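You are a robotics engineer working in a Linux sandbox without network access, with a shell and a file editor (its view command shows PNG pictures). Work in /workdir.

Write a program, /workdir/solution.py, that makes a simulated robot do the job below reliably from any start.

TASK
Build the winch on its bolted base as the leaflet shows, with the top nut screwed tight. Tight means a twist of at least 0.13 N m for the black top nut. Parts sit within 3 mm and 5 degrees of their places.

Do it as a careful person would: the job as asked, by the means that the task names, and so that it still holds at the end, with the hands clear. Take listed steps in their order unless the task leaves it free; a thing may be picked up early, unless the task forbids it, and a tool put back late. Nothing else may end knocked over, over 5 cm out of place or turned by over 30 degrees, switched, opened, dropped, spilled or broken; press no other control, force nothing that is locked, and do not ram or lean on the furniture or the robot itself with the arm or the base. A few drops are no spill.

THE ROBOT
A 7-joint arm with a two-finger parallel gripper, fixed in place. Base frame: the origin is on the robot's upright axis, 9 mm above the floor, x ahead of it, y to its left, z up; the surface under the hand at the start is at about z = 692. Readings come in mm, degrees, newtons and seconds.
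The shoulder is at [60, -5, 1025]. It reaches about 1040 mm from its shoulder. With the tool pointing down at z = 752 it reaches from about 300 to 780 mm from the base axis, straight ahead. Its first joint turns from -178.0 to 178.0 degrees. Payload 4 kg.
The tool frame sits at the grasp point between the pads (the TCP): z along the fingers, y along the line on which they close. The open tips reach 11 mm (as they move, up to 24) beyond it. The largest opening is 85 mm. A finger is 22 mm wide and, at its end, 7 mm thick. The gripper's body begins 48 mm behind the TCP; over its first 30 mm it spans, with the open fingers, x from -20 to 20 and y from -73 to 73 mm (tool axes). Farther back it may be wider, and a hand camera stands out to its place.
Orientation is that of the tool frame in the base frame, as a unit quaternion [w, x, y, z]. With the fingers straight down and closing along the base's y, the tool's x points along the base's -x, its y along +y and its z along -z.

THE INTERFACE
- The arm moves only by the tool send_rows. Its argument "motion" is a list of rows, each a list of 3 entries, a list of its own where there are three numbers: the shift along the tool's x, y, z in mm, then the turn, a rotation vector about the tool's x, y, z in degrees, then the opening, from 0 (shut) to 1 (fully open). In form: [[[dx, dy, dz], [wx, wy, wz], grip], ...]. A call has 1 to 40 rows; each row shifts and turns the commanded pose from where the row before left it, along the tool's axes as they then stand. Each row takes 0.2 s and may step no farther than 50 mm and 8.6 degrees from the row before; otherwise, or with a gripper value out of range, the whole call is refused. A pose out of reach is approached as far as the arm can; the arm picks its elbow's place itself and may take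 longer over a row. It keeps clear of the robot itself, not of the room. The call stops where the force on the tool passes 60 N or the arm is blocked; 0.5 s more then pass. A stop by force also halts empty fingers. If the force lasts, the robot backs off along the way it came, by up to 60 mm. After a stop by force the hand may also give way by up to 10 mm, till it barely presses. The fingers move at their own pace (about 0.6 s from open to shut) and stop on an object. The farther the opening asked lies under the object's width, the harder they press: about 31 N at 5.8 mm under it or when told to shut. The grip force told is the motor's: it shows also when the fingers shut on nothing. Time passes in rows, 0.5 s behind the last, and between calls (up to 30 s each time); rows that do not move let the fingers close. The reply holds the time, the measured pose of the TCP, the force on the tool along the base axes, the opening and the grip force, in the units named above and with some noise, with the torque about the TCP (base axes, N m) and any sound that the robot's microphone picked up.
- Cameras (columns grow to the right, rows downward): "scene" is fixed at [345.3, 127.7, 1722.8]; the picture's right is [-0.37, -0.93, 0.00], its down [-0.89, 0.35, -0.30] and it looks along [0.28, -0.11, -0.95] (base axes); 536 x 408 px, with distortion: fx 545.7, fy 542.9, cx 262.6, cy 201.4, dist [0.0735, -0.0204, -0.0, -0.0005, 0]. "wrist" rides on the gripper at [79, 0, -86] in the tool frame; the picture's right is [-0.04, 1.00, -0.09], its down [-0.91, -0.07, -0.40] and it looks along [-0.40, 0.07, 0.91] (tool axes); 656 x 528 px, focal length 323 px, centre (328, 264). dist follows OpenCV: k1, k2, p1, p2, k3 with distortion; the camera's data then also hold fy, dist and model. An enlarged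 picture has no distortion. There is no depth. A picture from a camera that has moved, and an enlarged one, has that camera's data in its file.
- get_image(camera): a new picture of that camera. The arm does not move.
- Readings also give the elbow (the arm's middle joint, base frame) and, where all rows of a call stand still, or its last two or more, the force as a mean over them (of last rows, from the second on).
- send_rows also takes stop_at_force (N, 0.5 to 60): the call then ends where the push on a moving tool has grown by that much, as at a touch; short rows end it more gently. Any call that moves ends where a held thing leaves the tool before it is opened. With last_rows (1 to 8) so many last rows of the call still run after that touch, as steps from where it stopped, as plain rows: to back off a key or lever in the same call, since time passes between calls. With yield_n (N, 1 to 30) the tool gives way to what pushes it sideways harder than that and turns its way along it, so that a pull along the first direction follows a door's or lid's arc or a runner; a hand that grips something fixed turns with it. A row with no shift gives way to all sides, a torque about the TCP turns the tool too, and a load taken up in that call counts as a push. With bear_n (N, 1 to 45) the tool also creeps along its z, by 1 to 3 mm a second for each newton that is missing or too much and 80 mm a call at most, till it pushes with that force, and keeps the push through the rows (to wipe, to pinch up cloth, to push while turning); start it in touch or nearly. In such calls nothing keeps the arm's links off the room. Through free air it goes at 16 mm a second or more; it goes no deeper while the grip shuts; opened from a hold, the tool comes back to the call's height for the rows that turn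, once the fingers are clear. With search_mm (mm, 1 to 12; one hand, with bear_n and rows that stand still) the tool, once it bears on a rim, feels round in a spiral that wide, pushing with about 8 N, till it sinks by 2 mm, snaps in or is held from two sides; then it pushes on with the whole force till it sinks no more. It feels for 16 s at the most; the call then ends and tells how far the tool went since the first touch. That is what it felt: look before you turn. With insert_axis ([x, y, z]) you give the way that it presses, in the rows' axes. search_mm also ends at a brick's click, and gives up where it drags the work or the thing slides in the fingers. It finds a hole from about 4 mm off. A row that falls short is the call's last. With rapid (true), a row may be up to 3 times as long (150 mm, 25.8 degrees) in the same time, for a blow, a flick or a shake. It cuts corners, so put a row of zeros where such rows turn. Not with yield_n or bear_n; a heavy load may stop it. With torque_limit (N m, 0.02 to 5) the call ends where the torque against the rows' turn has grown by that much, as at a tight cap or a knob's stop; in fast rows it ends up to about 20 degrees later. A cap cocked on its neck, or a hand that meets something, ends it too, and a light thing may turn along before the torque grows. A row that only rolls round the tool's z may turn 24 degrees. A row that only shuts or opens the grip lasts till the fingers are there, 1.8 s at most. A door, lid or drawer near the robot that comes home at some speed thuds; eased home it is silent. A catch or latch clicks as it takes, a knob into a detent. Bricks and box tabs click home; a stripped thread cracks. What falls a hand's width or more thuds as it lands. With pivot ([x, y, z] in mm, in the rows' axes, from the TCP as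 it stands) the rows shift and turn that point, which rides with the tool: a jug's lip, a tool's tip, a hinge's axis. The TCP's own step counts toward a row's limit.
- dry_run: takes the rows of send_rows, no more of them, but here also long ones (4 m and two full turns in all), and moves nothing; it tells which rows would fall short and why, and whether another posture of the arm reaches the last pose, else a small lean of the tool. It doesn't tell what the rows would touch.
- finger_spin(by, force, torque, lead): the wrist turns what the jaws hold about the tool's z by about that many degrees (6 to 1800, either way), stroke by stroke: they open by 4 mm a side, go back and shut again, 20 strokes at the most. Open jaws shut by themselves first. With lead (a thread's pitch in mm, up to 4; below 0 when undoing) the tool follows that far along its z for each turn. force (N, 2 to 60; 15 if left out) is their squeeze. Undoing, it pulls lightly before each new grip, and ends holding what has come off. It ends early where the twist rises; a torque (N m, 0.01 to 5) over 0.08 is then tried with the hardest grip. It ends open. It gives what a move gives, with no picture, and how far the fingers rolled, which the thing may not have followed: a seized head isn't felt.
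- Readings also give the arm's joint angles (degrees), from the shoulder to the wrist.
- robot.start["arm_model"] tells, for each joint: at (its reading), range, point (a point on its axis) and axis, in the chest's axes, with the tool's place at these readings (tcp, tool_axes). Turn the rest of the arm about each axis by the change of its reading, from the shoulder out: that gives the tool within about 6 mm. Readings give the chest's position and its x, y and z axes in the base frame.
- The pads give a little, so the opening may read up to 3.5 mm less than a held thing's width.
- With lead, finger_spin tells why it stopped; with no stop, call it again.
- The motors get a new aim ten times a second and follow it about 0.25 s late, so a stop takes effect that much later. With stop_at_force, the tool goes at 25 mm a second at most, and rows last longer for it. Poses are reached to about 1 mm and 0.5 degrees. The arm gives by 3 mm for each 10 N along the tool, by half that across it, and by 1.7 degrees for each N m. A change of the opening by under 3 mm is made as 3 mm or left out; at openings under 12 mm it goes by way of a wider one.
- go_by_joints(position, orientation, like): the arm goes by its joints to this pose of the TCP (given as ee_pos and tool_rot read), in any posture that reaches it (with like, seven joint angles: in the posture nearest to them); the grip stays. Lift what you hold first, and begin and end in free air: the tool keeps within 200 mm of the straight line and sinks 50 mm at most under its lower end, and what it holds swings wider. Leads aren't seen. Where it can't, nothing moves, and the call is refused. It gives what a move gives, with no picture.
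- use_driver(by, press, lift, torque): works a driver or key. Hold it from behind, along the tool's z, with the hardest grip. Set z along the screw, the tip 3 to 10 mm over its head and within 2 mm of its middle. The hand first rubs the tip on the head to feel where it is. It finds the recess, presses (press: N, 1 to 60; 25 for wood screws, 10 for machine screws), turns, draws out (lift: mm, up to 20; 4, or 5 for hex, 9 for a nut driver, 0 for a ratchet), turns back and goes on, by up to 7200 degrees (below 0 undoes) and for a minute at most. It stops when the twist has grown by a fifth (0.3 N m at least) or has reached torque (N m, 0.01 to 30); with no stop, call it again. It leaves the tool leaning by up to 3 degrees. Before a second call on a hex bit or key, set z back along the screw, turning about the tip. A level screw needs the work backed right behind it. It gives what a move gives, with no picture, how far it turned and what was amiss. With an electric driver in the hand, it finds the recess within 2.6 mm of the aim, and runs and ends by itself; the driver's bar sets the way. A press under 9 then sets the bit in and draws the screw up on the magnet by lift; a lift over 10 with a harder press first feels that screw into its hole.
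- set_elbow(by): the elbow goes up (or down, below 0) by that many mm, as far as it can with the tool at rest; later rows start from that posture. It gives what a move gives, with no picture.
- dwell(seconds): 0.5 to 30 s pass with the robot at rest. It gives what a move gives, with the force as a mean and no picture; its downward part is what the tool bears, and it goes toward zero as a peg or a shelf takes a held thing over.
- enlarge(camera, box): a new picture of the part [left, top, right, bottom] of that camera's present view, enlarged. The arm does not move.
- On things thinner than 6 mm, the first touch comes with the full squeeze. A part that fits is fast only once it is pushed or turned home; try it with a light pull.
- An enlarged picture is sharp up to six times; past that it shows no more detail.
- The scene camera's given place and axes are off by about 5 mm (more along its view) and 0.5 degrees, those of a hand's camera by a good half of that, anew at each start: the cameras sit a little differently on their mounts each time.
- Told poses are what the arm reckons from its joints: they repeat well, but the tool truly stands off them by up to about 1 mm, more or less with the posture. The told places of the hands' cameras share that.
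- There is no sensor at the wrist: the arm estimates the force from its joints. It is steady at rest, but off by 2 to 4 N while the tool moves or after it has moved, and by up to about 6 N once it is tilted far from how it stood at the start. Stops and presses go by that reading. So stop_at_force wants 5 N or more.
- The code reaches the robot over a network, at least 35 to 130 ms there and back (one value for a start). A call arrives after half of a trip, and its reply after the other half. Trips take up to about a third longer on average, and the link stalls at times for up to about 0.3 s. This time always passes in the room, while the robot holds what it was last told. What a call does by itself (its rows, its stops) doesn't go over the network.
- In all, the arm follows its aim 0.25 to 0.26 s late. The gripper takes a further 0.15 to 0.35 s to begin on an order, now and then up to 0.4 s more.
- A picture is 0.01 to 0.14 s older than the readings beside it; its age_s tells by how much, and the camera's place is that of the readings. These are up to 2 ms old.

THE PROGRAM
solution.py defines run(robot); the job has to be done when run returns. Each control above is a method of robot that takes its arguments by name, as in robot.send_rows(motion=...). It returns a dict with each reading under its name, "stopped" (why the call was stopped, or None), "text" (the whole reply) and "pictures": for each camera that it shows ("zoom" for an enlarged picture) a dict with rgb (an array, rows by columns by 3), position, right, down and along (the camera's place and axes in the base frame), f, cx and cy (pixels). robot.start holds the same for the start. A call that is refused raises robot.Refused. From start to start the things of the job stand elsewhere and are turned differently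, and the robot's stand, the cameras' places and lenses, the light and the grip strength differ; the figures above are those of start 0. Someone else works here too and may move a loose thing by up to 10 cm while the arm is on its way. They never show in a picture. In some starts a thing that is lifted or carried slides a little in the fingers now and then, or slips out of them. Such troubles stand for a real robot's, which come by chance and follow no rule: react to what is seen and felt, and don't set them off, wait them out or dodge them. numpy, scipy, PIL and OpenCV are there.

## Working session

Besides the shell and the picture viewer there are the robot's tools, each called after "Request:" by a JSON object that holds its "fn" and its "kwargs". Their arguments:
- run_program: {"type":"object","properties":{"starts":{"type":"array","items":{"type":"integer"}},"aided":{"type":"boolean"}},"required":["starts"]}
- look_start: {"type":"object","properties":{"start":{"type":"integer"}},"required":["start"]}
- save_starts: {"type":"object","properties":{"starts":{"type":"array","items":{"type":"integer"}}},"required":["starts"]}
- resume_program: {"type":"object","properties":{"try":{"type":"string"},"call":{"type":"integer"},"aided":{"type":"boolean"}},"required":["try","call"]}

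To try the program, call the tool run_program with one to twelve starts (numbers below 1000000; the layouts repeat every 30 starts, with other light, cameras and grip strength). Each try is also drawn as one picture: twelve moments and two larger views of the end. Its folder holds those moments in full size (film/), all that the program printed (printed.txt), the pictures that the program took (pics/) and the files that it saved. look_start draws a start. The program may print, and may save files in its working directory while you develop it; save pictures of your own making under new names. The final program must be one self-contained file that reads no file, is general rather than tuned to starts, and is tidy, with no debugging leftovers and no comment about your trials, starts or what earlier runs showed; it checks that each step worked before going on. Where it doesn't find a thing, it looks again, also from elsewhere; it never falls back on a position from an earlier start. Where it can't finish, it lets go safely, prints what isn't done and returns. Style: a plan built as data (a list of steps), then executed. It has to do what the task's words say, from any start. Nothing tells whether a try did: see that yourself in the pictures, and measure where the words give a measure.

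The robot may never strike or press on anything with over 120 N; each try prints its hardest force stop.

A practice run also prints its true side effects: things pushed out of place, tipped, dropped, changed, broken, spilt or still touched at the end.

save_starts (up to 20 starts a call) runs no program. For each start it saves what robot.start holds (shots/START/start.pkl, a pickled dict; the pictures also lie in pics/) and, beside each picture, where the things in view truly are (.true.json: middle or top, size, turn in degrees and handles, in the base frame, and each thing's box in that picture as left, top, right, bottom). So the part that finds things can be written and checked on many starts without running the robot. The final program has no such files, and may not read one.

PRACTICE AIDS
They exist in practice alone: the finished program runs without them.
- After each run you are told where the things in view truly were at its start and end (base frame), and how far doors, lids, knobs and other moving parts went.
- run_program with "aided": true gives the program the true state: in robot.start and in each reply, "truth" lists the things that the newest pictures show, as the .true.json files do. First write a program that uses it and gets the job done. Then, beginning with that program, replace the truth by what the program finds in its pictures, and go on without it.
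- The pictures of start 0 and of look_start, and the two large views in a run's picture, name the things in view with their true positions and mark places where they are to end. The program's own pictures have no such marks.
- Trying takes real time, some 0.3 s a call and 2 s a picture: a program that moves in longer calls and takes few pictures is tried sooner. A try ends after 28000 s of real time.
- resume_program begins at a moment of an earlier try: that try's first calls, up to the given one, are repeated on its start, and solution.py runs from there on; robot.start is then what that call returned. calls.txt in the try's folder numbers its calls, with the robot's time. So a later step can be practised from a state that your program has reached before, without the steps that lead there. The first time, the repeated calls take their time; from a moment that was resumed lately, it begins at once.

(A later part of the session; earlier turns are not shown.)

```bash
cd /workdir && cat src/parts/40_arm.py src/parts/50_bench.py src/parts/60_grasp.py
```

```text
# ---------------------------------------------------------------- the arm

class Arm:
    """Moves the tool to poses of the base frame and keeps the newest readings."""

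    def __init__(self, robot):
        self.robot = robot
        self.read(robot.start)
        self.opening = min(self.gap, FULL_GAP)

    def read(self, reply):
        w, x, y, z = reply["tool_rot"]
        self.tool = Pose(reply["ee_pos"], Rotation.from_quat([x, y, z, w]).as_matrix())
        self.gap, self.elbow, self.joints = reply["finger_gap"], reply["elbow"], reply["joint angles"]
        self.force = np.array(reply["contact_force"])  #DBG
        return reply.get("stopped")

    def row(self, step):
        return [step.p.tolist(), turn_vector(step.R).tolist(), self.opening / FULL_GAP]

    def follow(self, poses, **options):
        """Goes through the poses, one row each, and comes to rest. Returns why the move was stopped, if it was."""
        for first in range(0, len(poses), 38):
            leg = [self.tool, *poses[first:first + 38]]
            leg += leg[-1:] * 2
            rows = [self.row(before.inverse() @ after) for before, after in zip(leg, leg[1:])]
            stopped = self.read(self.robot.send_rows(motion=rows, **options))
            miss = leg[-1].inverse() @ self.tool
            if stopped or length(miss.p) > 8 or length(turn_vector(miss.R)) > 3:
                return stopped or "the arm fell short"
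        return None

    def move(self, goal, step=40.0, **options):
        return self.follow(way(self.tool, goal, step), **options)

    def sink_to(self, goal, **options):
        """Comes down to the pose in two short legs, so that the joints' friction is taken up in that direction."""
        return self.move(goal.shifted(UP * 2.5), 4, **options) or self.move(goal, 4, **options)

    def raise_elbow(self):
        joints = arm_joints(self.tool)
        if joints and length(joints[0] - self.elbow) > 60:
            self.read(self.robot.set_elbow(by=200))

    def go_by_joints(self, goal):
        """Goes to the pose in the posture with the elbow up and the wrist unwound."""
        x, y, z, w = Rotation.from_matrix(goal.R).as_quat().tolist()
        like = [azimuth(goal.p), 35, 0, 85, 0, 50, -twist(goal)]
        self.read(self.robot.go_by_joints(position=goal.p.tolist(), orientation=[w, x, y, z], like=like))

    def set_gap(self, gap):
        self.opening = float(np.clip(gap, 0, FULL_GAP))
        self.read(self.robot.send_rows(motion=[self.row(Pose([0, 0, 0]))]))


# ---------------------------------------------------------------- the workplace

# Where the hand looks from at the height of its start: (radius, azimuth against the base's, tilt).
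SURVEYS = [[(530, 0, 16), (560, -32, 14), (360, -33, 26), (320, 0, 7), (360, 33, 26), (560, 32, 14)],
           [(550, 14, 16), (600, 43, 10), (325, 22, 13), (325, -22, 13), (600, -43, 10), (550, -14, 16)]]
# Where the hand looks at the post's top from: (twist, tilt, the tool's place along its x and y, height).
CALIBRATION = [(0, 15, -20, 60, 140), (0, 15, -20, -60, 110), (-80, 20, -30, 40, 90), (-80, 0, 0, 0, 35),
               (0, -18, 40, 0, 70), (0, 0, 0, 0, 35), (80, 0, 0, 0, 35), (80, 20, -30, -40, 90), (0, 25, -8, 0, 35)]
TABLE_BELOW_START = (200.0, 430.0)
ROOM = 18.0  # what the hand keeps clear of everything on its ways


class Bench:
    """What is known of the workplace, with the looks that tell it and the ways through it."""

    def __init__(self, robot, kinds):
        self.robot, self.arm = robot, Arm(robot)
        self.mount = Pose([0, 0, 0])
        self.lens = View(robot.start["pictures"]["wrist"], self.mount)
        self.bracket = self.arm.tool.inverse() @ self.lens.told
        self.ceiling = self.arm.tool.p[2]
        self.base = self.holder = self.leaflet = self.clutter = self.palette = None
        self.surveys = cycle(SURVEYS[::-1])
        self.bare = False  # where the last survey has seen bare table
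        self.stale = False  # whether something has been seen to have moved
        self.wanted, self.loose, self.fitted = list(kinds), [], []
        self.held = None  # the part in the hand, with its pose in the tool frame

    def things(self, but=()):
        things = self.base, self.holder, self.leaflet, *self.loose, *self.fitted
        return [thing for thing in things if thing and thing not in but]

    def neighbours(self, part, but=()):
        return [thing for thing in self.things([part, *but]) if thing.distance(part.top) < 120]

    def missing(self):
        kinds = list(self.wanted)
        for part in self.loose + self.fitted:
            kinds.remove(part.kind)
        return kinds

    @property
    def table(self):
        return self.base.pose.p[2]

    def distance(self, points, but=(), far=ROOM):
        """How far each point is from whatever stands on the table, as far as that matters."""
        distance = np.minimum(self.clutter.distance(points), far)
        for thing in self.things(but):
            near = ((points > thing.bounds[0] - far) & (points < thing.bounds[1] + far)).all(1)
            if near.any():
                distance[near] = np.minimum(distance[near], thing.distance(points[near]))
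        return distance

    def is_clear(self, poses):
        points = hand_points(round(self.arm.opening), 9.0)
        if self.held:
            points = np.vstack([points, self.held.outline[::3]])
        return all(self.distance(pose.apply(points)).min() >= ROOM for pose in poses)

    def tightness(self, tool, gap, but=()):
        """How cramped the hand is at this pose: zero with room to spare, and infinite where it may touch."""
        points = hand_points(round(gap))
        need = 0.5 + 0.035 * (points[:, 2].max() - points[:, 2])
        points = tool.apply(points)
        if (points[:, 2] - need).min() < self.table or (self.distance(points, but) < need).any():
            return np.inf
        room = min((self.distance(points + way_out(tool) * rise, but) - need).min() for rise in (4, 20))
        return 0.15 * max(6 - room, 0) ** 2 if room > 0 else np.inf

    def route(self, start, goal):
        """The poses straight up, across where that is first clear, and straight down; None if there is no way."""
        levels = self.table + np.arange(60, 400, 35)
        ends = [np.unique(np.maximum(levels, pose.p[2])) for pose in (start, goal)]
        for first, last in sorted(product(*ends), key=sum):
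            up, over = start.at_height(first), goal.at_height(last)
            poses = way(start, up, 20) + way(up, over) + way(over, goal, 20)
            if all(map(arm_joints, poses[1:])) and self.is_clear([up, over, *way(up, over, 15)]):
                return way(start, up, 20) + [up] + way(up, over) + [over] + way(over, goal, 20)
        return None

    def can_reach(self, pose):
        return self.is_clear([pose]) and self.route(self.arm.tool, pose) is not None

    def travel(self, goal):
        poses = self.route(self.arm.tool, goal)
        stopped = self.arm.follow(poses) if poses else "there is no clear way"
        if stopped:
            raise Trouble(f"the hand didn't arrive: {stopped}")
        self.arm.raise_elbow()

    def view(self, picture):
        return View(picture, self.mount, self.arm.tool, self.arm.gap)

    def wide_look(self):
        view = self.view(self.robot.get_image(camera="wrist")["pictures"]["wrist"])
        view.name_colours(self.palette)
        return view

    def enlarged(self, corner, size):
        return self.robot.enlarge(camera="wrist", box=[int(n) for n in (*corner, *corner + size)])["pictures"]["zoom"]

    def sharp_look(self):
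        """The whole view at twice the size, joined from four pictures."""
        half = self.lens.size // 2
        pictures = [self.enlarged(half * corner, half) for corner in ((0, 0), (1, 0), (0, 1), (1, 1))]
        a, b, c, d = (picture["rgb"] for picture in pictures)
        view = self.view({**pictures[0], "rgb": joined(joined(a, b, 1), joined(c, d, 1), 0)})
        self.palette = view.name_colours(self.palette)
        return view

    def close_look(self, points, border=8.0):
        """An enlarged picture of these points."""
        points = (self.arm.tool @ self.bracket @ self.mount).inverse().apply(points)
        low, high = (self.lens.to_pixels(points + [side, side, 0]) for side in (-border, border))
        size = np.rint(self.lens.size * np.clip(((high.max(0) - low.min(0)) / self.lens.size).max(), 1 / 6, 0.9))
        corner = np.rint(np.clip((low.min(0) + high.max(0) - size) / 2, 0, self.lens.size - size))
        return self.view(self.enlarged(corner, size))

    def station(self, radius, direction, tilt):
        return Pose(polar(radius, direction, self.ceiling) + SHOULDER * [1, 1, 0], pointing_down(direction, tilt))

    def look_from(self, stations, direction):
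        views = []
        self.arm.set_gap(FULL_GAP)
        for radius, aside, tilt in stations:
            station = self.station(radius, direction + aside, tilt)
            if self.base is None:
                self.arm.move(station)
            elif self.can_reach(station):
                self.travel(station)
            views.append(self.sharp_look())
        return views

    def find_base(self):
        """Looks for the base where the scene camera shows it, then to either side of that."""
        levels = self.ceiling - np.arange(*TABLE_BELOW_START, 4)
        scene = View(self.robot.start["pictures"]["scene"], Pose([0, 0, 0]))
        scene.name_colours()
        patch, middle = (azimuth(scene.hit(pixel, levels.mean())) for pixel in (scene.widest_wood()[0], scene.centre))
        self.base, self.loose = None, []
        for direction in (patch, middle, middle - 25, middle + 25):
            self.arm.move(self.arm.tool.at_height(self.ceiling + 50))
            self.arm.go_by_joints(self.station(400, direction, 0).shifted(UP * 50))
            self.palette = None
            views = self.look_from(SURVEYS[0], direction)
            base = find_base(views, levels)
            if support(base, views) > 0.5:
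                self.base, self.ceiling = base, base.pose.p[2] + 310
                return views
            self.mount.p, self.mount.R = np.zeros(3), np.eye(3)
        raise Trouble("the winch's base isn't in sight")

    def calibrate(self):
        """Measures the base and the camera's mount together, from all round the post."""
        top, views = self.base.place(raised(circle(12, 8), POST_TOP)), []
        for aside, tilt, *place in CALIBRATION:
            yaw = azimuth(top.mean(0)) + aside
            pose = Pose(upright(top.mean(0), yaw).apply(place), pointing_down(yaw, tilt))
            pose = next(filter(self.can_reach, (pose.shifted(UP * rise) for rise in (0, 10, 50, 90, 130))), None)
            if pose:
                self.travel(pose)
                views.append(self.close_look(top))
                if tilt:
                    views.append(self.close_look(self.base.place(raised(circle(62, 12), DISC_TOP)), 4))
        casting = Thing(CASTING, self.base.pose, self.base.scale)
        casting = best_match([casting], grid(steps(3, 1.5), steps(3, 1.5), steps(9, 1.5)), views, 3)
        casting = fit(casting, views, slack(yaw=3, scale=0.03, mount=1), reaches=(5, 3, 1.5, 0.7, 0.4))
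        if len(views) < 8 or support(casting, views, play=0.3) < 0.55:
            raise Trouble("the post can't be measured")
        self.base = Thing(BASE, casting.pose, casting.scale)

    def take_stock(self, views, odd=False):
        """Finds the holder, the parts still wanted and all else in these views."""
        chart = Chart(self.base.pose.p, views, self.bare)
        self.holder = find_holder(chart, self.base) or self.holder
        self.loose = [part for part in self.loose if not is_gone(part, views, self.neighbours(part))]
        self.loose += find_parts(self.missing(), chart, self.base.scale, self.things(), odd)
        self.clutter, self.bare, self.stale = Clutter(chart, self.things()), chart.table, False
        dbg("stock", len(self.loose), "missing", [kind.name for kind in self.missing()])  #DBG

    def rise(self):
        """Goes straight up, to the height of the surveys or as near to it as the arm reaches."""
        top = self.arm.tool.at_height(max(self.ceiling, self.arm.tool.p[2]))
        self.arm.follow(list(takewhile(arm_joints, way(self.arm.tool, top, 20))))

    def survey(self):
        """Looks over the table anew, and once more from elsewhere if a part stays missing."""
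        self.rise()
        for odd in (False, True):
            self.take_stock(self.look_from(next(self.surveys), azimuth(self.base.pose.p)), odd)
            if not self.missing():
                break

    def viewpoint(self, part, side):
        """A clear pose from which the camera sees the part from near by, and from this side."""
        best, least = None, np.inf
        slants = [(18, 0), (0, 50), (28, -60), (-12, 120), (34, -130)]
        for rank, ((tilt, outward), height, aside) in enumerate(product(slants, (200, 260, 340), (70, 120, 30))):
            axes = pointing_down(azimuth(part.top), tilt)
            eye = upright(part.top, azimuth(part.top)).apply([outward, side * aside, height])
            pose = Pose(eye - axes @ self.bracket.p, axes)
            if rank < least and arm_joints(pose) and self.is_clear([pose]):
                rays = np.linspace(part.face(2.0), eye, 40)
                hidden = (self.distance(rays.reshape(-1, 3), [part]).reshape(40, -1).min(0) < 0).mean()
                if rank + 100 * hidden < least:
                    best, least = pose, rank + 100 * hidden
        return best

    def look_at(self, part, up_to=-np.inf):
        """Enlarged pictures from either side of a part, and of the space above it up to some height."""
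        views, points = [], np.vstack([part.outline, part.outline + UP * max(up_to - part.pose.p[2], 0)])
        poses = filter(None, (self.viewpoint(part, side) for side in (-1, 1)))
        for pose in sorted(poses, key=lambda pose: length(pose.p - self.arm.tool.p)):
            self.travel(pose)
            views.append(self.close_look(points, 12))
        if not views:
            raise Trouble(f"the {part.kind.name} can't be looked at")
        return views

    def check_surroundings(self, part):
        """Notes whether anything in view, this part aside, is no longer where it was."""
        view = self.wide_look()
        gone = [other for other in self.loose if other is not part and is_gone(other, [view], self.things([other]))
                and self.clutter.distance(np.linspace(other.top, view.camera.p, 40)).min() > 10]
        self.stale |= bool(gone) or self.clutter.has_moved(view)
        if self.stale: dbg("moved", [other.kind.name for other in gone])  #DBG

    def inspect(self, part):
        """Measures a loose part anew from near by. Forgets it, and returns None, if it isn't there."""
        views, others = self.look_at(part), self.neighbours(part)
        self.check_surroundings(part)
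        self.loose.remove(part)
        part = fit_loose(part, views, others)
        if part:
            self.loose.insert(0, part)
        return part


# ---------------------------------------------------------------- choosing grips

# The costs of the fingers' tilts against a part's axis, and of how much wider than the part they open.
TILTS = {0: 0.0, 12: 0.3, 25: 0.5, -12: 0.9, 35: 1.2, -25: 1.8, -35: 2.6, 50: 3.0, -50: 4.0}
SPARES = {14: 0.0, 9: 0.5, 5: 2.0}
MOST_TWIST = 145.0

# The hand round a part, with the opening at which it comes or leaves.
Hold = namedtuple("Hold", "cost tool gap")


def grips(part, tilt):
    """The tool's poses in the part's frame with the pads on its flanks, from the deepest to the shallowest."""
    side, axes = np.copysign(1, tilt), pointing_down(0, tilt)
    corner = np.array([-side * PAD_HALF_WIDTH, 0, tip_reach(part.width)])
    for level in np.linspace(*part.kind.grip[1:], 3) * part.scale[2]:
        flank = part.kind.face[1] * part.scale[2] - level
        past_axis = np.clip(0.3 * flank / np.tan(np.radians(max(abs(tilt), 0.1))), 3.5, PAD_HALF_WIDTH)
        yield Pose([-side * past_axis, 0, level] - axes @ corner, axes)


def strain(tool):
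    """The cost of the arm's posture; infinite where the tool can't get there or be lifted from there."""
    tilt = angle_between(tool.R[:, 2], -UP)
    if abs(twist(tool)) > MOST_TWIST - tilt or tilt > 56 or not all(map(arm_joints, (tool, tool.shifted(UP * 110)))):
        return np.inf
    return (twist(tool) / 85) ** 2 * (1 + tilt / 40)


def cheapest_hold(bench, part, options, but=()):
    """The best of these (cost, tool pose) options once the room for the hand is counted; None if none has room."""
    best = Hold(np.inf, None, None)
    for cost, tool in sorted(options, key=lambda option: option[0]):
        if cost >= best.cost - 0.2:
            break
        if bench.tightness(tool, part.width, [part, *but]) < np.inf:
            for spare, spare_cost in SPARES.items():
                if cost + spare_cost < best.cost:
                    gap = min(part.width + spare, FULL_GAP)
                    total = cost + spare_cost + bench.tightness(tool, gap, [part, *but])
                    best = Hold(total, tool, gap) if total < best.cost else best
    return best if best.tool else None


def plan_setting(bench, held, targets, but=()):
    """The best hold that has the held part at one of the targets or, for want of room, just above it."""
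    tools = [target @ held.pose.inverse() for target in targets]
    for early in (0, 4, 8):
        hold = cheapest_hold(bench, held, [(strain(tool) + 1.5 * early, tool.shifted(UP * early)) for tool in tools], but)
        if hold:
            return hold
    return None


def plan_pick(bench, part, targets, tilts=tuple(TILTS), whim=0.0, but=()):
    """The best hold on a loose part with which it can be set at one of the targets. Whim varies the choice."""
    best = Hold(np.inf, None, None)
    spins = [[upright([0, 0, 0], yaw) for yaw in range(0, 360, 15)]]
    if part.kind is FEEDER:
        spins = [[upright([0, 0, 0], end + yaw)] for yaw in (0, -15, 15, -28, 28) for end in (0, 180)]
    for tilt in tilts:
        for (depth, grip), (rank, alike) in product(enumerate(grips(part, tilt)), enumerate(spins)):
            cost = TILTS[tilt] + 0.6 * depth + 0.1 * rank
            tools = [part.pose @ spin @ grip for spin in alike]
            strains = [strain(tool) + whim * np.random.random() for tool in tools] if cost < best.cost else [np.inf]
            if cost + min(strains) >= best.cost - 0.2:
                continue
            setting = plan_setting(bench, part.at((alike[0] @ grip).inverse()), targets, [part, *but])
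            options = [(cost + setting.cost + more, tool) for more, tool in zip(strains, tools)] if setting else []
            hold = cheapest_hold(bench, part, [option for option in options if option[0] < best.cost], but)
            best = hold if hold and hold.cost < best.cost else best
    return best if best.tool else None


def lying_on(bench, part):
    """The loose parts that this one would take along if it were lifted."""
    sweep = np.concatenate([part.outline + UP * rise for rise in range(3, 40, 2)])
    return [other for other in bench.loose if other is not part and other.distance(sweep).min() < -1.6]


def lying_on_base(bench):
    """The loose parts that lie where the winch is to be."""
    return [part for part in bench.loose if length(bench.base.own(part.outline)[:, :2]).min() < 66]


def parking_poses(bench, part):
    """Poses in which the part rests on the freest spot of the table that is easily reached."""
    places = bench.clutter.inner_table
    room = bench.distance(places + UP * 4, [part], far=110.0)
    stretch = np.abs(length(places[:, :2] - SHOULDER[:2]) - 480).clip(90)
    place = places[(room - 0.08 * length(places - bench.base.pose.p) - 0.4 * stretch).argmax()]
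    resting = part.at(Pose([0, 0, 0], attitudes(part.kind, False)[0]))
    return [upright(place - UP * resting.bounds[0][2], yaw) @ resting.pose for yaw in range(0, 360, 15)]


def what_to_move(bench, part, targets, tilts):
    """The loose part to put aside where this one can't be taken to the targets as things lie: itself or a neighbour."""
    def nearness(other):
        return other.distance(np.array([part.top, targets[0].p])).min()

    others = sorted((other for other in bench.loose if other is not part and nearness(other) < 130), key=nearness)
    poses = parking_poses(bench, part)
    if plan_pick(bench, part.at(poses[0]), targets, tilts, but=[part]):
        if plan_pick(bench, part, poses):
            return part
        targets, tilts = poses, tuple(TILTS)
    return next((other for other in others if plan_pick(bench, part, targets, tilts, but=[other])), part)


def has_room_to_turn(bench, nut, tool):
    return abs(twist(tool)) < 105 and arm_joints(tool) and bench.tightness(tool, nut.width + 12, bench.fitted) < np.inf


def stroke_start(bench, nut):
    """The tool's pose on the nut from which it can turn farthest clockwise."""
    tools = [upright(nut.pose.p, azimuth(nut.pose.p) - angle) @ next(grips(nut, 0)) for angle in steps(100, 5)]
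    runs, _ = ndimage.label([bool(has_room_to_turn(bench, nut, tool)) for tool in tools])
    if not runs.any():
        raise Trouble("there is no room to turn the nut")
    return tools[np.argmax(runs == np.bincount(runs[runs > 0]).argmax())]
```

```bash
cd /workdir && cat src/parts/70_steps.py; cat src/dev.py; cat tools/rep.sh tools/build.sh
```

```text
# ---------------------------------------------------------------- the steps

SQUEEZE = 9.0  # how far under a part's width the fingers are told to shut
THREAD_PITCH, NUT_SEAT, TIGHT_TORQUE = 1.5, 110.0, 0.3


class Fitter:
    """Does the steps of the plan. Each step raises Trouble unless it has seen or felt that it worked."""

    def __init__(self, robot, kinds):
        self.bench = Bench(robot, kinds)
        self.arm = self.bench.arm
        self.attempt = 0

    def prepare(self):
        """Finds everything roughly, calibrates the camera, and then finds everything again more exactly."""
        bench = self.bench
        views = bench.find_base()
        for calibrated in (False, True):
            if calibrated:
                bench.calibrate()
                dbg("base", bench.base.pose.p.round(1), bench.base.scale.round(3), "yaw %.1f" % bench.base.pose.yaw)  #DBG
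            bench.leaflet, bench.loose = find_leaflet(views, bench.base), []
            bench.take_stock(views)
        views.clear()
        if bench.missing():
            bench.survey()

    def locate(self, kind):
        """A loose part of this kind, freshly measured; the table is looked over again if need be."""
        bench = self.bench
        for _ in range(4):
            surveyed = bench.stale or all(part.kind is not kind for part in bench.loose)
            if surveyed:
                bench.survey()
            part = next((bench.inspect(part) for part in bench.loose if part.kind is kind), None)
            bench.stale = part is None or bench.stale and not surveyed
            if not bench.stale:
                return part
        raise Trouble(f"the {kind.name} can't be found")

    def check_grip(self):
        held = self.bench.held
        if self.arm.gap < held.width - 0.6 * SQUEEZE:
            self.bench.held, self.bench.stale = None, True
            raise Trouble(f"the {held.kind.name} isn't in the fingers")

    def measure_held(self):
        """Looks how the part sits in the fingers. Returns how far it is from where it was thought to be."""
        bench, arm = self.bench, self.arm
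        self.check_grip()
        expected = bench.held.at(arm.tool @ bench.held.pose)
        seen = fit_held(expected, bench.close_look(expected.outline, 10))
        if seen is None:
            raise Trouble(f"the {expected.kind.name} can't be made out in the fingers")
        dbg("  held", ((seen.pose.p - expected.pose.p) @ turn([0, 0, arm.tool.yaw])).round(1), turn_vector(seen.pose.R @ expected.pose.R.T).round(1))  #DBG
        bench.held = seen.at(arm.tool.inverse() @ seen.pose)
        return length(seen.outline - expected.outline).max()

    def pick(self, part, hold):
        bench, arm = self.bench, self.arm
        dbg("pick", part.kind.name, "cost %.1f tilt %.0f twist %.0f spare %.0f" % (hold.cost, np.degrees(np.arcsin(hold.tool.R[2, 0])), twist(hold.tool), hold.gap - part.width))  #DBG
        rise = way_out(hold.tool) * 22
        arm.set_gap(hold.gap)
        bench.travel(hold.tool.shifted(rise + UP * 6))
        arm.sink_to(hold.tool.shifted(rise))
        views, others = [bench.close_look(part.outline)], bench.neighbours(part)
        seen = fit(part, views, slack((2, 2, 0)), others)
        dbg("  before", (seen.pose.p - part.pose.p).round(2), "support %.2f" % support(seen, views, others, play=0.5))  #DBG
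        if support(seen, views, others, play=0.5) < 0.3:
            raise Trouble(f"the {part.kind.name} has moved")
        if arm.move(hold.tool.shifted(seen.pose.p - part.pose.p), 4, stop_at_force=9):
            if arm.tool.p[2] > hold.tool.p[2] + 2:
                raise Trouble(f"the fingers met something at the {part.kind.name}")
        arm.set_gap(part.width - SQUEEZE)
        bench.loose.remove(part)
        bench.held = part.at(centred(arm.tool.inverse() @ seen.pose))
        self.check_grip()
        arm.move(arm.tool.shifted(UP * 20), 5)
        self.check_grip()

    def lower(self, goal):
        """Lowers the held part till it rests. Returns whether the tool has come down to the goal."""
        for _ in range(5):
            before = self.arm.tool.p[2]
            stopped = self.arm.move(goal.shifted(-1.5 * UP), 3, stop_at_force=10)
            dbg("  lower", (self.arm.tool.p - goal.p).round(1), self.arm.force, "gap %.1f" % (self.arm.gap - self.bench.held.width), (stopped or "")[:40])  #DBG
            self.check_grip()
            if self.arm.tool.p[2] < goal.p[2] + 1.5 or self.arm.tool.p[2] > before - 0.7 or not stopped:
                break
        return self.arm.tool.p[2] < goal.p[2] + 5

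    def set_down(self, targets, mouth):
        """Brings the held part to one of the targets, straight down from above the height mouth. Returns the hold."""
        bench, arm = self.bench, self.arm
        for aside in ((0, 0, 0), (0, 0, 0), (0, 0, 0), (1.3, 0, 0), (-1.3, 0, 0), (0, 1.3, 0), (0, -1.3, 0)):
            hold = plan_setting(bench, bench.held, targets)
            if hold is None:
                raise Trouble(f"there is no room to set the {bench.held.kind.name} down as it is held")
            target = bench.held.at(hold.tool @ bench.held.pose)
            rise = UP * (mouth + 11 - target.pose.p[2])
            bench.travel(hold.tool.shifted(rise))
            if self.measure_held() < 3:
                goal = target.pose @ bench.held.pose.inverse()
                goal = goal.shifted(turn([0, 0, goal.yaw]) @ aside)
                arm.sink_to(goal.shifted(rise - 6 * UP))
                if self.lower(goal):
                    return hold
                arm.move(goal.shifted(rise), 5)
        raise Trouble(f"the {bench.held.kind.name} doesn't go down")

    def let_go(self, gap):
        part, self.bench.held = self.bench.held.at(self.arm.tool @ self.bench.held.pose), None
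        self.arm.set_gap(gap)
        self.arm.move(self.arm.tool.shifted(way_out(self.arm.tool) * 24), 8)
        return part

    def put_aside(self):
        """Sets the held part on a free spot of the table."""
        poses = parking_poses(self.bench, self.bench.held)
        self.bench.loose.insert(0, self.let_go(self.set_down(poses, poses[0].p[2] + 5).gap))

    def park(self, part):
        """Moves a loose part to a free spot of the table."""
        dbg("park", part.kind.name)  #DBG
        seen = self.bench.inspect(part)
        hold = seen and plan_pick(self.bench, seen, parking_poses(self.bench, seen), whim=self.attempt)
        if not hold:
            self.bench.stale = True
            raise Trouble(f"the {part.kind.name} is in the way and can't be moved")
        self.pick(seen, hold)
        self.put_aside()

    def take(self, kind, targets, tilts):
        """Picks up a part so that it can be set at one of the targets, and first makes room for that."""
        bench = self.bench
        for _ in range(5):
            part = self.locate(kind)
            in_the_way = lying_on(bench, part) + [other for other in lying_on_base(bench) if other is not part]
            hold = None if in_the_way else plan_pick(bench, part, targets, tilts, self.attempt)
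            if hold:
                return self.pick(part, hold)
            self.park(in_the_way[0] if in_the_way else what_to_move(bench, part, targets, tilts))
        raise Trouble(f"there is no way to take the {kind.name}")

    def check_seat(self, seat, mouth):
        """Whether a part is seen on its seat. One that hangs above the seat is noted as loose."""
        bench = self.bench
        views, others = bench.look_at(seat, mouth), bench.neighbours(seat)
        part = fit_on_guide(seat, mouth, views, others)
        if part is None:
            return False
        off = seat.pose.inverse() @ part.pose
        dbg("  seat", off.p.round(1), "lean %.1f yaw %.1f" % (off.lean, off.yaw))  #DBG
        if length(off.p) < 2.2 and off.lean < 4 and (seat.kind is not FEEDER or abs(off.yaw) < 3):
            bench.fitted.append(seat)
            return True
        bench.loose.insert(0, part)
        return False

    def mount(self, kind, place, guide_top=POST_TOP):
        """Slides a part down the post or a pin onto its seat; the nut is started on its thread."""
        base = self.bench.base
        seat, mouth = Thing(kind, Pose(base.place(place), base.pose.R), base.scale), base.place(UP * guide_top)[2]
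        if self.attempt and kind in self.bench.missing() and self.check_seat(seat, mouth):
            return
        targets = [seat.pose] if kind is FEEDER else [upright(seat.pose.p, yaw) for yaw in range(0, 360, 15)]
        self.take(kind, targets, (0,) if kind is NUT else tuple(TILTS))
        hold = self.set_down(targets, mouth)
        if kind is NUT:
            self.arm.move(self.arm.tool.shifted(-1.5 * UP))
            self.screw(7.5)
        self.let_go(hold.gap)
        if not self.check_seat(seat, mouth):
            raise Trouble(f"the {kind.name} isn't on its seat")

    def screw(self, step):
        """Turns the held nut as far as the hand can. Returns the angle, and whether the torque has ended the turn."""
        bench, arm = self.bench, self.arm
        start, axis = arm.tool, bench.base.pose.p
        lead = -UP * THREAD_PITCH * bench.base.scale[2] / 360
        poses = [upright(axis + lead * angle, -angle) @ start.shifted(-axis) for angle in np.arange(1, 41) * step]
        poses = list(takewhile(partial(has_room_to_turn, bench, bench.held), poses))
        stopped = arm.follow(poses, torque_limit=TIGHT_TORQUE) or ""
        dbg("  screw %.0f" % (twist(start) - twist(arm.tool)), "z %.1f" % (arm.tool.p[2] - bench.table), arm.force, stopped[:40])  #DBG
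        return twist(start) - twist(arm.tool), "torque" in stopped

    def tighten(self):
        """Screws the nut down stroke by stroke, till the torque twice ends a stroke with no turning between."""
        bench, arm = self.bench, self.arm
        nut, seat = bench.fitted[-1], bench.base.place(UP * NUT_SEAT)[2]
        snug = False
        for _ in range(30):
            arm.set_gap(nut.width + 12)
            start = stroke_start(bench, nut)
            bench.travel(start.shifted(UP * 6))
            arm.sink_to(start)
            arm.set_gap(nut.width - SQUEEZE)
            bench.held = nut.at(arm.tool.inverse() @ nut.pose)
            self.check_grip()
            angle, tight = self.screw(2.5 if snug else 5.0)
            bench.held = None
            sunk = nut.pose.p[2] - THREAD_PITCH * nut.scale[2] * angle / 360
            nut = bench.fitted[-1] = nut.at(nut.pose.at_height(max(sunk, seat)))
            if snug and tight and angle < 25:
                break
            snug = tight
        else:
            raise Trouble("the nut doesn't get tight")
        arm.set_gap(nut.width + 14)
        bench.fitted.pop()
        if not self.check_seat(nut.at(nut.pose.at_height(seat)), seat + 8):
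            bench.fitted.append(nut)
            bench.loose = [part for part in bench.loose if part.kind is not NUT]
            raise Trouble("the nut is tight before it is down")

    def withdraw(self):
        """Leaves the hand empty and well above the work; a held part is set down first."""
        bench, arm = self.bench, self.arm
        try:
            if bench.held:
                self.check_grip()
                self.put_aside()
        except Trouble:
            if bench.held:
                arm.move(arm.tool.at_height(bench.table), 4, stop_at_force=8)
                self.let_go(bench.held.width + 14)
            bench.stale = True
        arm.set_gap(max(arm.opening, arm.gap + 6))
        bench.rise()


# ---------------------------------------------------------------- the plan

Step = namedtuple("Step", "title action arguments", defaults=((),))

PLAN = [
    Step("find the base and the parts", Fitter.prepare),
    Step("put a gear on the left pin", Fitter.mount, (GEAR, (-PIN_OFFSET, 0, DISC_TOP), PIN_TOP)),
    Step("put a gear on the right pin", Fitter.mount, (GEAR, (PIN_OFFSET, 0, DISC_TOP), PIN_TOP)),
    Step("put on the thrust washer", Fitter.mount, (WASHER, (0, 0, 32.2))),
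    Step("put on the lower bearing", Fitter.mount, (BEARING, (0, 0, 35.5))),
    Step("put on the spacer", Fitter.mount, (SPACER, (0, 0, 50.6))),
    Step("put on the upper bearing", Fitter.mount, (BEARING, (0, 0, 59.9))),
    Step("put on the drum", Fitter.mount, (DRUM, (0, 0, 20.5))),
    Step("put on the lower jaw", Fitter.mount, (LOWER_JAW, (0, 0, 77.1))),
    Step("put on the stripper ring", Fitter.mount, (RED_RING, (0, 0, 80.4))),
    Step("put on the upper jaw", Fitter.mount, (UPPER_JAW, (0, 0, 90.6))),
    Step("put on the feeder arm", Fitter.mount, (FEEDER, (0, 0, 102))),
    Step("start the top nut", Fitter.mount, (NUT, (0, 0, 115))),
    Step("screw the top nut tight", Fitter.tighten),
    Step("put in the spindle", Fitter.mount, (SPINDLE, (0, 0, 57.5))),
    Step("take the hand clear", Fitter.withdraw),
]
ATTEMPTS = 6


def run(robot):
    fitter = Fitter(robot, [step.arguments[0] for step in PLAN if step.action is Fitter.mount])
    for number, step in enumerate(PLAN):
        for fitter.attempt in range(ATTEMPTS):
            checkpoint(fitter, number)  #DBG
            try:
                step.action(fitter, *step.arguments)
                break
            except (Trouble, robot.Refused) as trouble:
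                print(f"{step.title}: {trouble}")
                fitter.withdraw()
        else:
            print("Not done:", "; ".join(left.title for left in PLAN[number:]))
            return
    print("The winch is built and its top nut is tight.")


_real_run = run
def checkpoint(fitter, number):
    import pickle
    b = fitter.bench
    th = lambda t: t and (t.kind.name, t.pose.p, t.pose.R, t.scale)
    dbg('=== step', number, PLAN[number].title, 'attempt', fitter.attempt)
    globals()['FITTER'] = fitter
def run(robot):
    import pickle, time
    log = []
    def strip(r):
        return {k: ({c: {a: b for a, b in p.items() if a != 'rgb'} for c, p in v.items()} if k == 'pictures' else v) for k, v in r.items()}
    class Rec:
        start = robot.start
        Refused = robot.Refused
        def __getattr__(self, name):
            def call(**kw):
                try:
                    r = getattr(robot, name)(**kw)
                except robot.Refused as e:
                    log.append((name, kw, str(e))); print('  #%d REFUSED' % (len(log) - 1), name, str(e)[:150]); raise
                log.append((name, kw, strip(r)))
                if name in ('enlarge', 'get_image') and 'FITTER' in globals():
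                    b = FITTER.bench; th = lambda t: t and (t.kind.name, t.pose.p, t.pose.R, t.scale)
                    log[-1][2]['bench'] = dict(mount=(b.mount.p, b.mount.R), base=th(b.base), holder=th(b.holder), leaflet=th(b.leaflet), held=th(b.held), loose=list(map(th, b.loose)), fitted=list(map(th, b.fitted)))
                    import sys; log[-1][2]['by'] = [sys._getframe(i).f_code.co_name for i in range(1, 6)]
                odd = [l for l in r['text'].split('\n') if any(w in l for w in ('sound', 'thud', 'crack', 'reach', 'left'))]
                if odd and name != 'set_elbow': print('  #%d' % (len(log) - 1), odd)
                return r
            return call
    log.append(('start', {}, strip(robot.start)))
    globals()['dbg'] = lambda *a: print('  #%d' % (len(log) - 1), *a)
    t0 = time.time()
    try:
        _real_run(Rec())
    finally:
        pickle.dump(log, open('log.pkl', 'wb'))
        print(' ' * 2500)
        print('real %.0f s, cpu %.0f s' % (time.time() - t0, time.process_time()), globals().get('SUMMARY', ''))
#!/bin/bash
# rep.sh RUN : the notable lines of each try
for d in /workdir/runs/$1_*; do echo "--- $(basename $d)"; grep -v "^  #[0-9]*  \|=== step\| pick \|^ *$" $d/printed.txt | grep -v "stock 13 missing \[\]" | sed 's/  */ /g' | cut -c1-${2:-170}; done
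#!/bin/bash
# build.sh [extra.py ...] : src/main.py = parts; solution.py = main + extras + recorder.  build.sh final : solution.py = parts without lines marked #DBG
cd /workdir; (cat src/parts/*.py; echo; echo "dbg = lambda *a: None") > src/main.py
if [ "$1" = final ]; then cat src/parts/*.py | grep -v '#DBG' > solution.py; elif [ "$1" != main ]; then cat src/main.py "$@" src/dev.py > solution.py; fi
python3 -m py_compile solution.py src/main.py
```

```bash
cd /workdir && cat src/parts/30_vision.py
```

```text
# ---------------------------------------------------------------- pictures

# A tint is the logarithm of red and of blue over green. Colours are told by how they differ from the
# table: the ranges of that difference's direction, of its size (grey is at 1) and of the log brightness.
COLOURS = {"any": ((-180, 180), (0.0, 99), (-9, 9)),
           "table": ((-180, 180), (0.0, 0.58), (-0.9, 0.6)),
           "dark": ((10, 90), (0.5, 1.9), (-9, 0.0)),
           "bright": ((5, 90), (0.5, 2.6), (-0.25, 9)),
           "wood": ((-80, -5), (1.1, 99), (-9, 9)),
           "yellow": ((-80, -38), (1.8, 99), (-9, 9)),
           "red": ((-25, 25), (2.4, 99), (-9, 9)),
           "blue": ((92, 140), (1.2, 99), (-9, 9))}
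GREEN_TO_GREY = 0.9 + 0.43j


def tint_and_shade(rgb):
    red, green, blue = (np.log(cv2.GaussianBlur(np.float32(channel), (0, 0), 1.2) + 3)
                        for channel in np.moveaxis(rgb, -1, 0))
    return red - green + 1j * (blue - green), (red + green + blue) / 3


def edge_field(rgb):
    """The squared strength of the edges, as a vector at twice the angle of their normal."""
    field = np.zeros((*rgb.shape[:2], 2), np.float32)
    for channel in np.moveaxis(rgb, -1, 0):
        image = cv2.GaussianBlur(np.sqrt(channel, dtype=np.float32), (0, 0), 0.8)
        gx, gy = (cv2.Scharr(image, -1, *order, scale=1 / 32) for order in ((1, 0), (0, 1)))
        field[..., 0] += gx * gx - gy * gy
        field[..., 1] += 2 * gx * gy
    return field


def joined(a, b, axis):
    """Two neighbouring pictures as one, the brighter dimmed to the other's exposure."""
    gain = np.median((a.take(-1, axis) + 1.0) / (b.take(0, axis) + 1.0))
    return np.concatenate([cv2.convertScaleAbs(a, alpha=min(1 / gain, 1)), cv2.convertScaleAbs(b, alpha=min(gain, 1))], axis)


def sample(image, pixels, how=cv2.INTER_LINEAR):
    return cv2.remap(image, np.asarray(pixels, np.float32), None, how)


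def doubled(normals):
    return np.stack([normals[:, 0] ** 2 - normals[:, 1] ** 2, 2 * normals[:, 0] * normals[:, 1]], 1)


class View:
    """A picture with its camera. The mount is the camera's true pose in the frame of its told one."""

    def __init__(self, picture, mount, tool=None, gap=FULL_GAP):
        self.rgb, self.mount, self.tool, self.gap = picture["rgb"], mount, tool, gap
        axes = np.transpose([picture["right"], picture["down"], picture["along"]])
        self.told = Pose(picture["position"], Rotation.from_matrix(axes).as_matrix())
        self.focal, self.centre = picture["f"], np.array([picture["cx"], picture["cy"]]) - 0.5
        self.size = np.array(self.rgb.shape[1::-1])
        self.fingers = np.zeros(self.rgb.shape[:2], np.uint8)
        for block in finger_blocks(min(gap, FULL_GAP)) if tool else ():
            corners = self.told.inverse().apply(tool.apply(block_points(block, 10.0)))
            corners = (corners[corners[:, 2] > 15, None] + raised(circle(3.0, 8), 0.0)).reshape(-1, 3)
            if len(corners):
                cv2.fillConvexPoly(self.fingers, cv2.convexHull(self.to_pixels(corners).astype(np.int32)), 1)
        self.rough_fields, self.colours = {}, {}

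    @property
    def camera(self):
        return self.told @ self.mount

    def to_pixels(self, points):
        return points[..., :2] / np.maximum(points[..., 2:], 1.0) * self.focal + self.centre

    def project(self, points, mount=None):
        return self.to_pixels((self.told @ (mount or self.mount)).inverse().apply(points))

    def hit(self, pixel, z):
        """Where the pixel's ray meets the level z."""
        ray = self.camera.R @ [*(pixel - self.centre) / self.focal, 1.0]
        return self.camera.p + ray * (z - self.camera.p[2]) / ray[2]

    def pixel_size(self, point):
        return max(self.camera.inverse().apply(point)[2], 20.0) / self.focal

    def look_up(self, image, points):
        column, row = np.moveaxis(np.clip(np.rint(self.project(points)), 0, self.size - 1).astype(int), -1, 0)
        return image[row, column]

    def shows(self, points, solids=()):
        """Which points are in the picture, and hidden neither by the fingers nor by these solids."""
        pixels = self.project(points)
        between_pads = np.abs(self.tool.inverse().apply(points)[..., 1]) < self.gap / 2 - 1.5
        shown = ((pixels > 3) & (pixels < self.size - 4)).all(-1)
        shown &= between_pads | (self.look_up(self.fingers, points) == 0)
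        for solid in solids:
            rest = points[shown]
            rays = rest + unit(self.camera.p - rest) * np.geomspace(0.4, 160, 26)[:, None, None]
            shown[shown] = solid.distance(rays).min(0) > -0.4
        return shown

    def edges_of(self, thing, others=()):
        """The visible edge points of a thing, in its own frame, and their normals in the picture."""
        points, directions = thing.edges(self.camera.p)
        shown = self.shows(thing.place(points), [thing, *others])
        points, directions = points[shown], directions[shown]
        runs = unit(self.project(thing.place(points + 0.1 * directions)) - self.project(thing.place(points)))
        return points, runs[:, ::-1] * [1, -1]

    @cached_property
    def grain(self):
        return max(np.median(length(edge_field(self.rgb)[::4, ::4])), 0.001)

    def rough_field(self, level):
        """The edge field of the picture shrunk so many times, in which all clear edges count as 1000."""
        if level not in self.rough_fields:
            field = edge_field(cv2.resize(self.rgb, None, fx=1 / level, fy=1 / level, interpolation=cv2.INTER_AREA))
            strength = np.hypot(field[..., :1], field[..., 1:])
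            field *= 1000 / (strength + max(12 * np.median(strength), 0.02))
            self.rough_fields[level] = cv2.GaussianBlur(field, (0, 0), 1.0).astype(np.int16)
        return self.rough_fields[level]

    def crossings(self, pixels, normals, reach):
        """The edges along each pixel's normal, in steps of half a pixel: how far off, and how far above the grain."""
        ways = steps(reach + 1, 0.5)
        (left, top), (right, bottom) = np.int32([pixels.min(0) - reach - 8, pixels.max(0) + reach + 9]).clip(0)
        probes = pixels[:, None] + normals[:, None] * ways[:, None] - [left, top]
        field = sample(edge_field(self.rgb[top:bottom, left:right]), probes, cv2.INTER_CUBIC) / self.grain
        strength = np.sqrt(np.einsum("pwc,pc->pw", field, doubled(normals)).clip(0))
        before, here, after = strength[:, :-2], strength[:, 1:-1], strength[:, 2:]
        between = 0.25 * (before - after) / np.minimum(before - 2 * here + after, -1e-6)
        return ways[1:-1] + between.clip(-0.5, 0.5), here * ((here > before) & (here >= after) & (here > 2.5))

    def name_colours(self, palette=None):
        """Sorts the pixels by colour. Returns the palette, which is the table's tint and its distance from grey."""
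        tint, shade = tint_and_shade(self.rgb)
        if palette is None:
            width, height = self.size // 6
            middle = tint[height:4 * height:8, width:5 * width:8].ravel()
            greenest = middle[np.argsort((middle / GREEN_TO_GREY).real)[:len(middle) // 3:5]]
            commonest = max(greenest, key=lambda one: (np.abs(greenest - one) < 0.02).sum())
            paleness = ((tint - commonest) / GREEN_TO_GREY).real
            palette = commonest, np.median(paleness[paleness >= min(0.08, paleness.max())])
        offset = (tint - palette[0]) / palette[1]
        plain = (np.abs(offset) < 0.4) & (self.fingers == 0)
        measures = np.angle(offset, deg=True), np.abs(offset), shade - np.median(shade[plain] if plain.any() else shade)
        self.colours = {name: np.all([(low <= value) & (value <= high) for value, (low, high) in zip(measures, ranges)], 0)
                        for name, ranges in COLOURS.items()}
        return palette

    def cover(self, things):
        """The pixels that these things take up."""
        covered = np.zeros_like(self.fingers)
        for thing in things:
            corners = cv2.convexHull(self.project(thing.outline).clip(-9999, 9999).astype(np.int32))
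            cv2.polylines(cv2.fillConvexPoly(covered, corners, 1), [corners], True, 1, 7)
        return covered > 0

    def widest_wood(self):
        """The middle and the radius, in pixels, of the widest patch of wood or brass that lies on the table."""
        wood = ndimage.binary_fill_holes(ndimage.binary_closing(self.colours["wood"], iterations=2))
        width = ndimage.distance_transform_edt(np.pad(wood, 1))[1:-1, 1:-1]
        on_table = cv2.blur(self.colours["table"].astype(np.float32), tuple(self.size // 2)) > 0.3
        row, column = np.unravel_index((width * on_table).argmax(), wood.shape)
        return np.array([column, row], float), width[row, column] * on_table[row, column]


# ---------------------------------------------------------------- fitting shapes to pictures

INDEPENDENT_POINTS = 25  # the errors of one picture's edge points go together; they count as so many


def match(thing, shifts, views, step, others=()):
    """How well the thing's edges agree with the pictures at each of its shifts, which lie a step apart."""
    total, count = np.zeros(len(shifts)), np.zeros(len(shifts))
    middle = shifts.mean(0)
    thing, shifts = thing.at(thing.pose.shifted(middle)), shifts - middle
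    for view in views:
        points, normals = view.edges_of(thing, others)
        if len(points) < 20:
            continue
        chosen = np.linspace(0, len(points) - 1, min(len(points), 64 + len(points) // 10)).astype(int)
        level = max(1, round(step / 3.5 / view.pixel_size(thing.pose.p)))
        lens = np.array([[view.focal, 0, 0], [0, view.focal, 0], [*(view.centre + 0.5 - level / 2), level]])
        spots = np.float32(view.camera.inverse().apply(thing.place(points[chosen])) @ lens)
        moves = np.float32(shifts @ view.camera.R @ lens)
        weights = np.float32(doubled(normals[chosen])).ravel() / (1000 * len(chosen))
        for first in range(0, len(shifts), 2000):
            moved = spots + moves[first:first + 2000, None]
            field = sample(view.rough_field(level), moved[..., :2] / moved[..., 2:])
            total[first:first + 2000] += field.reshape(len(moved), -1) @ weights * len(points)
        count += len(points)
    return total / np.maximum(count, 1)


def best_of(variants, shifts, score):
    """Of these variants of a thing, the one with the highest score, at its best shift."""
    scores = np.array([score(variant, shifts) for variant in variants])
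    variant, shift = np.unravel_index(scores.argmax(), scores.shape)
    return variants[variant].at(variants[variant].pose.shifted(shifts[shift]))


def best_match(variants, shifts, views, step, others=()):
    return best_of(variants, shifts, partial(match, views=views, step=step, others=others))


def slack(shift=(5, 5, 5), lean=0.0, yaw=0.0, scale=0.0, mount=0.0):
    """How far each figure of a fit is expected to change; those at zero are kept."""
    return np.array([*shift, lean, lean, yaw, scale, scale, *[4.0 * mount] * 3, *[0.5 * mount] * 3], float)


def fit(thing, views, freedom, others=(), reaches=(2.5, 1.2, 0.6)):
    """The thing moved onto the edges of the pictures. Corrects the views' mount too, if that is free."""
    free, mount = freedom > 0, views[0].mount
    hub = thing.top if thing.kind.face else thing.pose.p

    def changed(values):
        change = np.zeros(len(freedom))
        change[free] = values * freedom[free]
        spin = thing.pose.R @ turn(change[3:6]) @ thing.pose.R.T
        pose = Pose(hub + change[:3], spin) @ thing.pose.shifted(-hub)
        return Thing(thing.kind, pose, thing.scale + change[[6, 6, 7]]), mount @ Pose(change[8:11], turn(change[11:]))

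    values, nudges = np.zeros(free.sum()), np.eye(free.sum())
    for reach in np.repeat(reaches, 2):
        states = [changed(values + nudge) for nudge in (0, *nudges * 0.01)]
        rows = [np.zeros((0, len(values) + 2))]
        for view in views:
            points, normals = view.edges_of(states[0][0], others)
            if len(points) >= 10:
                pixels, *nudged = (view.project(moved.place(points), new_mount) for moved, new_mount in states)
                span = max(reach / view.pixel_size(thing.place(points.mean(0))), 2.0)
                ways, strengths = view.crossings(pixels, normals, span)
                best = np.arange(len(points)), (np.sqrt(strengths) * np.exp(-(ways / span) ** 2)).argmax(1)
                ways, strengths = ways[best], strengths[best]
                slopes = ((np.array(nudged) - pixels) * normals).sum(-1).T / 0.01
                trust = np.minimum(strengths / 10, 1) * min(1.0, INDEPENDENT_POINTS / len(points))
                rows.append(np.column_stack([slopes * 4 / span, ways * 4 / span, trust]))
        slopes, (ways, trust) = np.vstack(rows)[:, :-2], np.vstack(rows)[:, -2:].T
        step = np.zeros(len(values))
        for tolerance in (4, 2, 1, 1, 1):
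            weighted = slopes.T * trust / (1 + ((ways - slopes @ step) / tolerance) ** 2)
            step = np.linalg.solve(weighted @ slopes + nudges, weighted @ ways - values)
        values += step
    moved, new_mount = changed(values)
    mount.p, mount.R = new_mount.p, new_mount.R
    return moved


def support(thing, views, others=(), play=1.4):
    """The share of the thing's visible edges that the pictures show, each within some play of its place."""
    hits = count = 0
    for view in views:
        points, normals = view.edges_of(thing, others)
        if len(points) >= 25:
            size = view.pixel_size(thing.place(points.mean(0)))
            near = max(0.25 / size, 0.5)
            shifts = grid(steps(1, 0.25), steps(1, 0.25)) * play / size
            edges = view.crossings(view.project(thing.place(points)), normals, 1.5 * play / size + near)[1] > 3.5
            edges = ndimage.maximum_filter1d(edges, 2 * round(2 * near) + 1, axis=1)
            columns = np.rint(2 * shifts @ normals.T).astype(int) + edges.shape[1] // 2
            hits += edges[np.arange(len(points)), columns].sum(1).max()
            count += len(points)
    return hits / max(count, 1)


def colour_share(thing, colour, views, others=()):
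    """The share of the thing's top face that looks this colour."""
    points = thing.face()
    hits = np.concatenate([view.look_up(view.colours[colour], points[view.shows(points, others)])
                           for view in views])
    return float(hits.mean()) if len(hits) else 0.0
```

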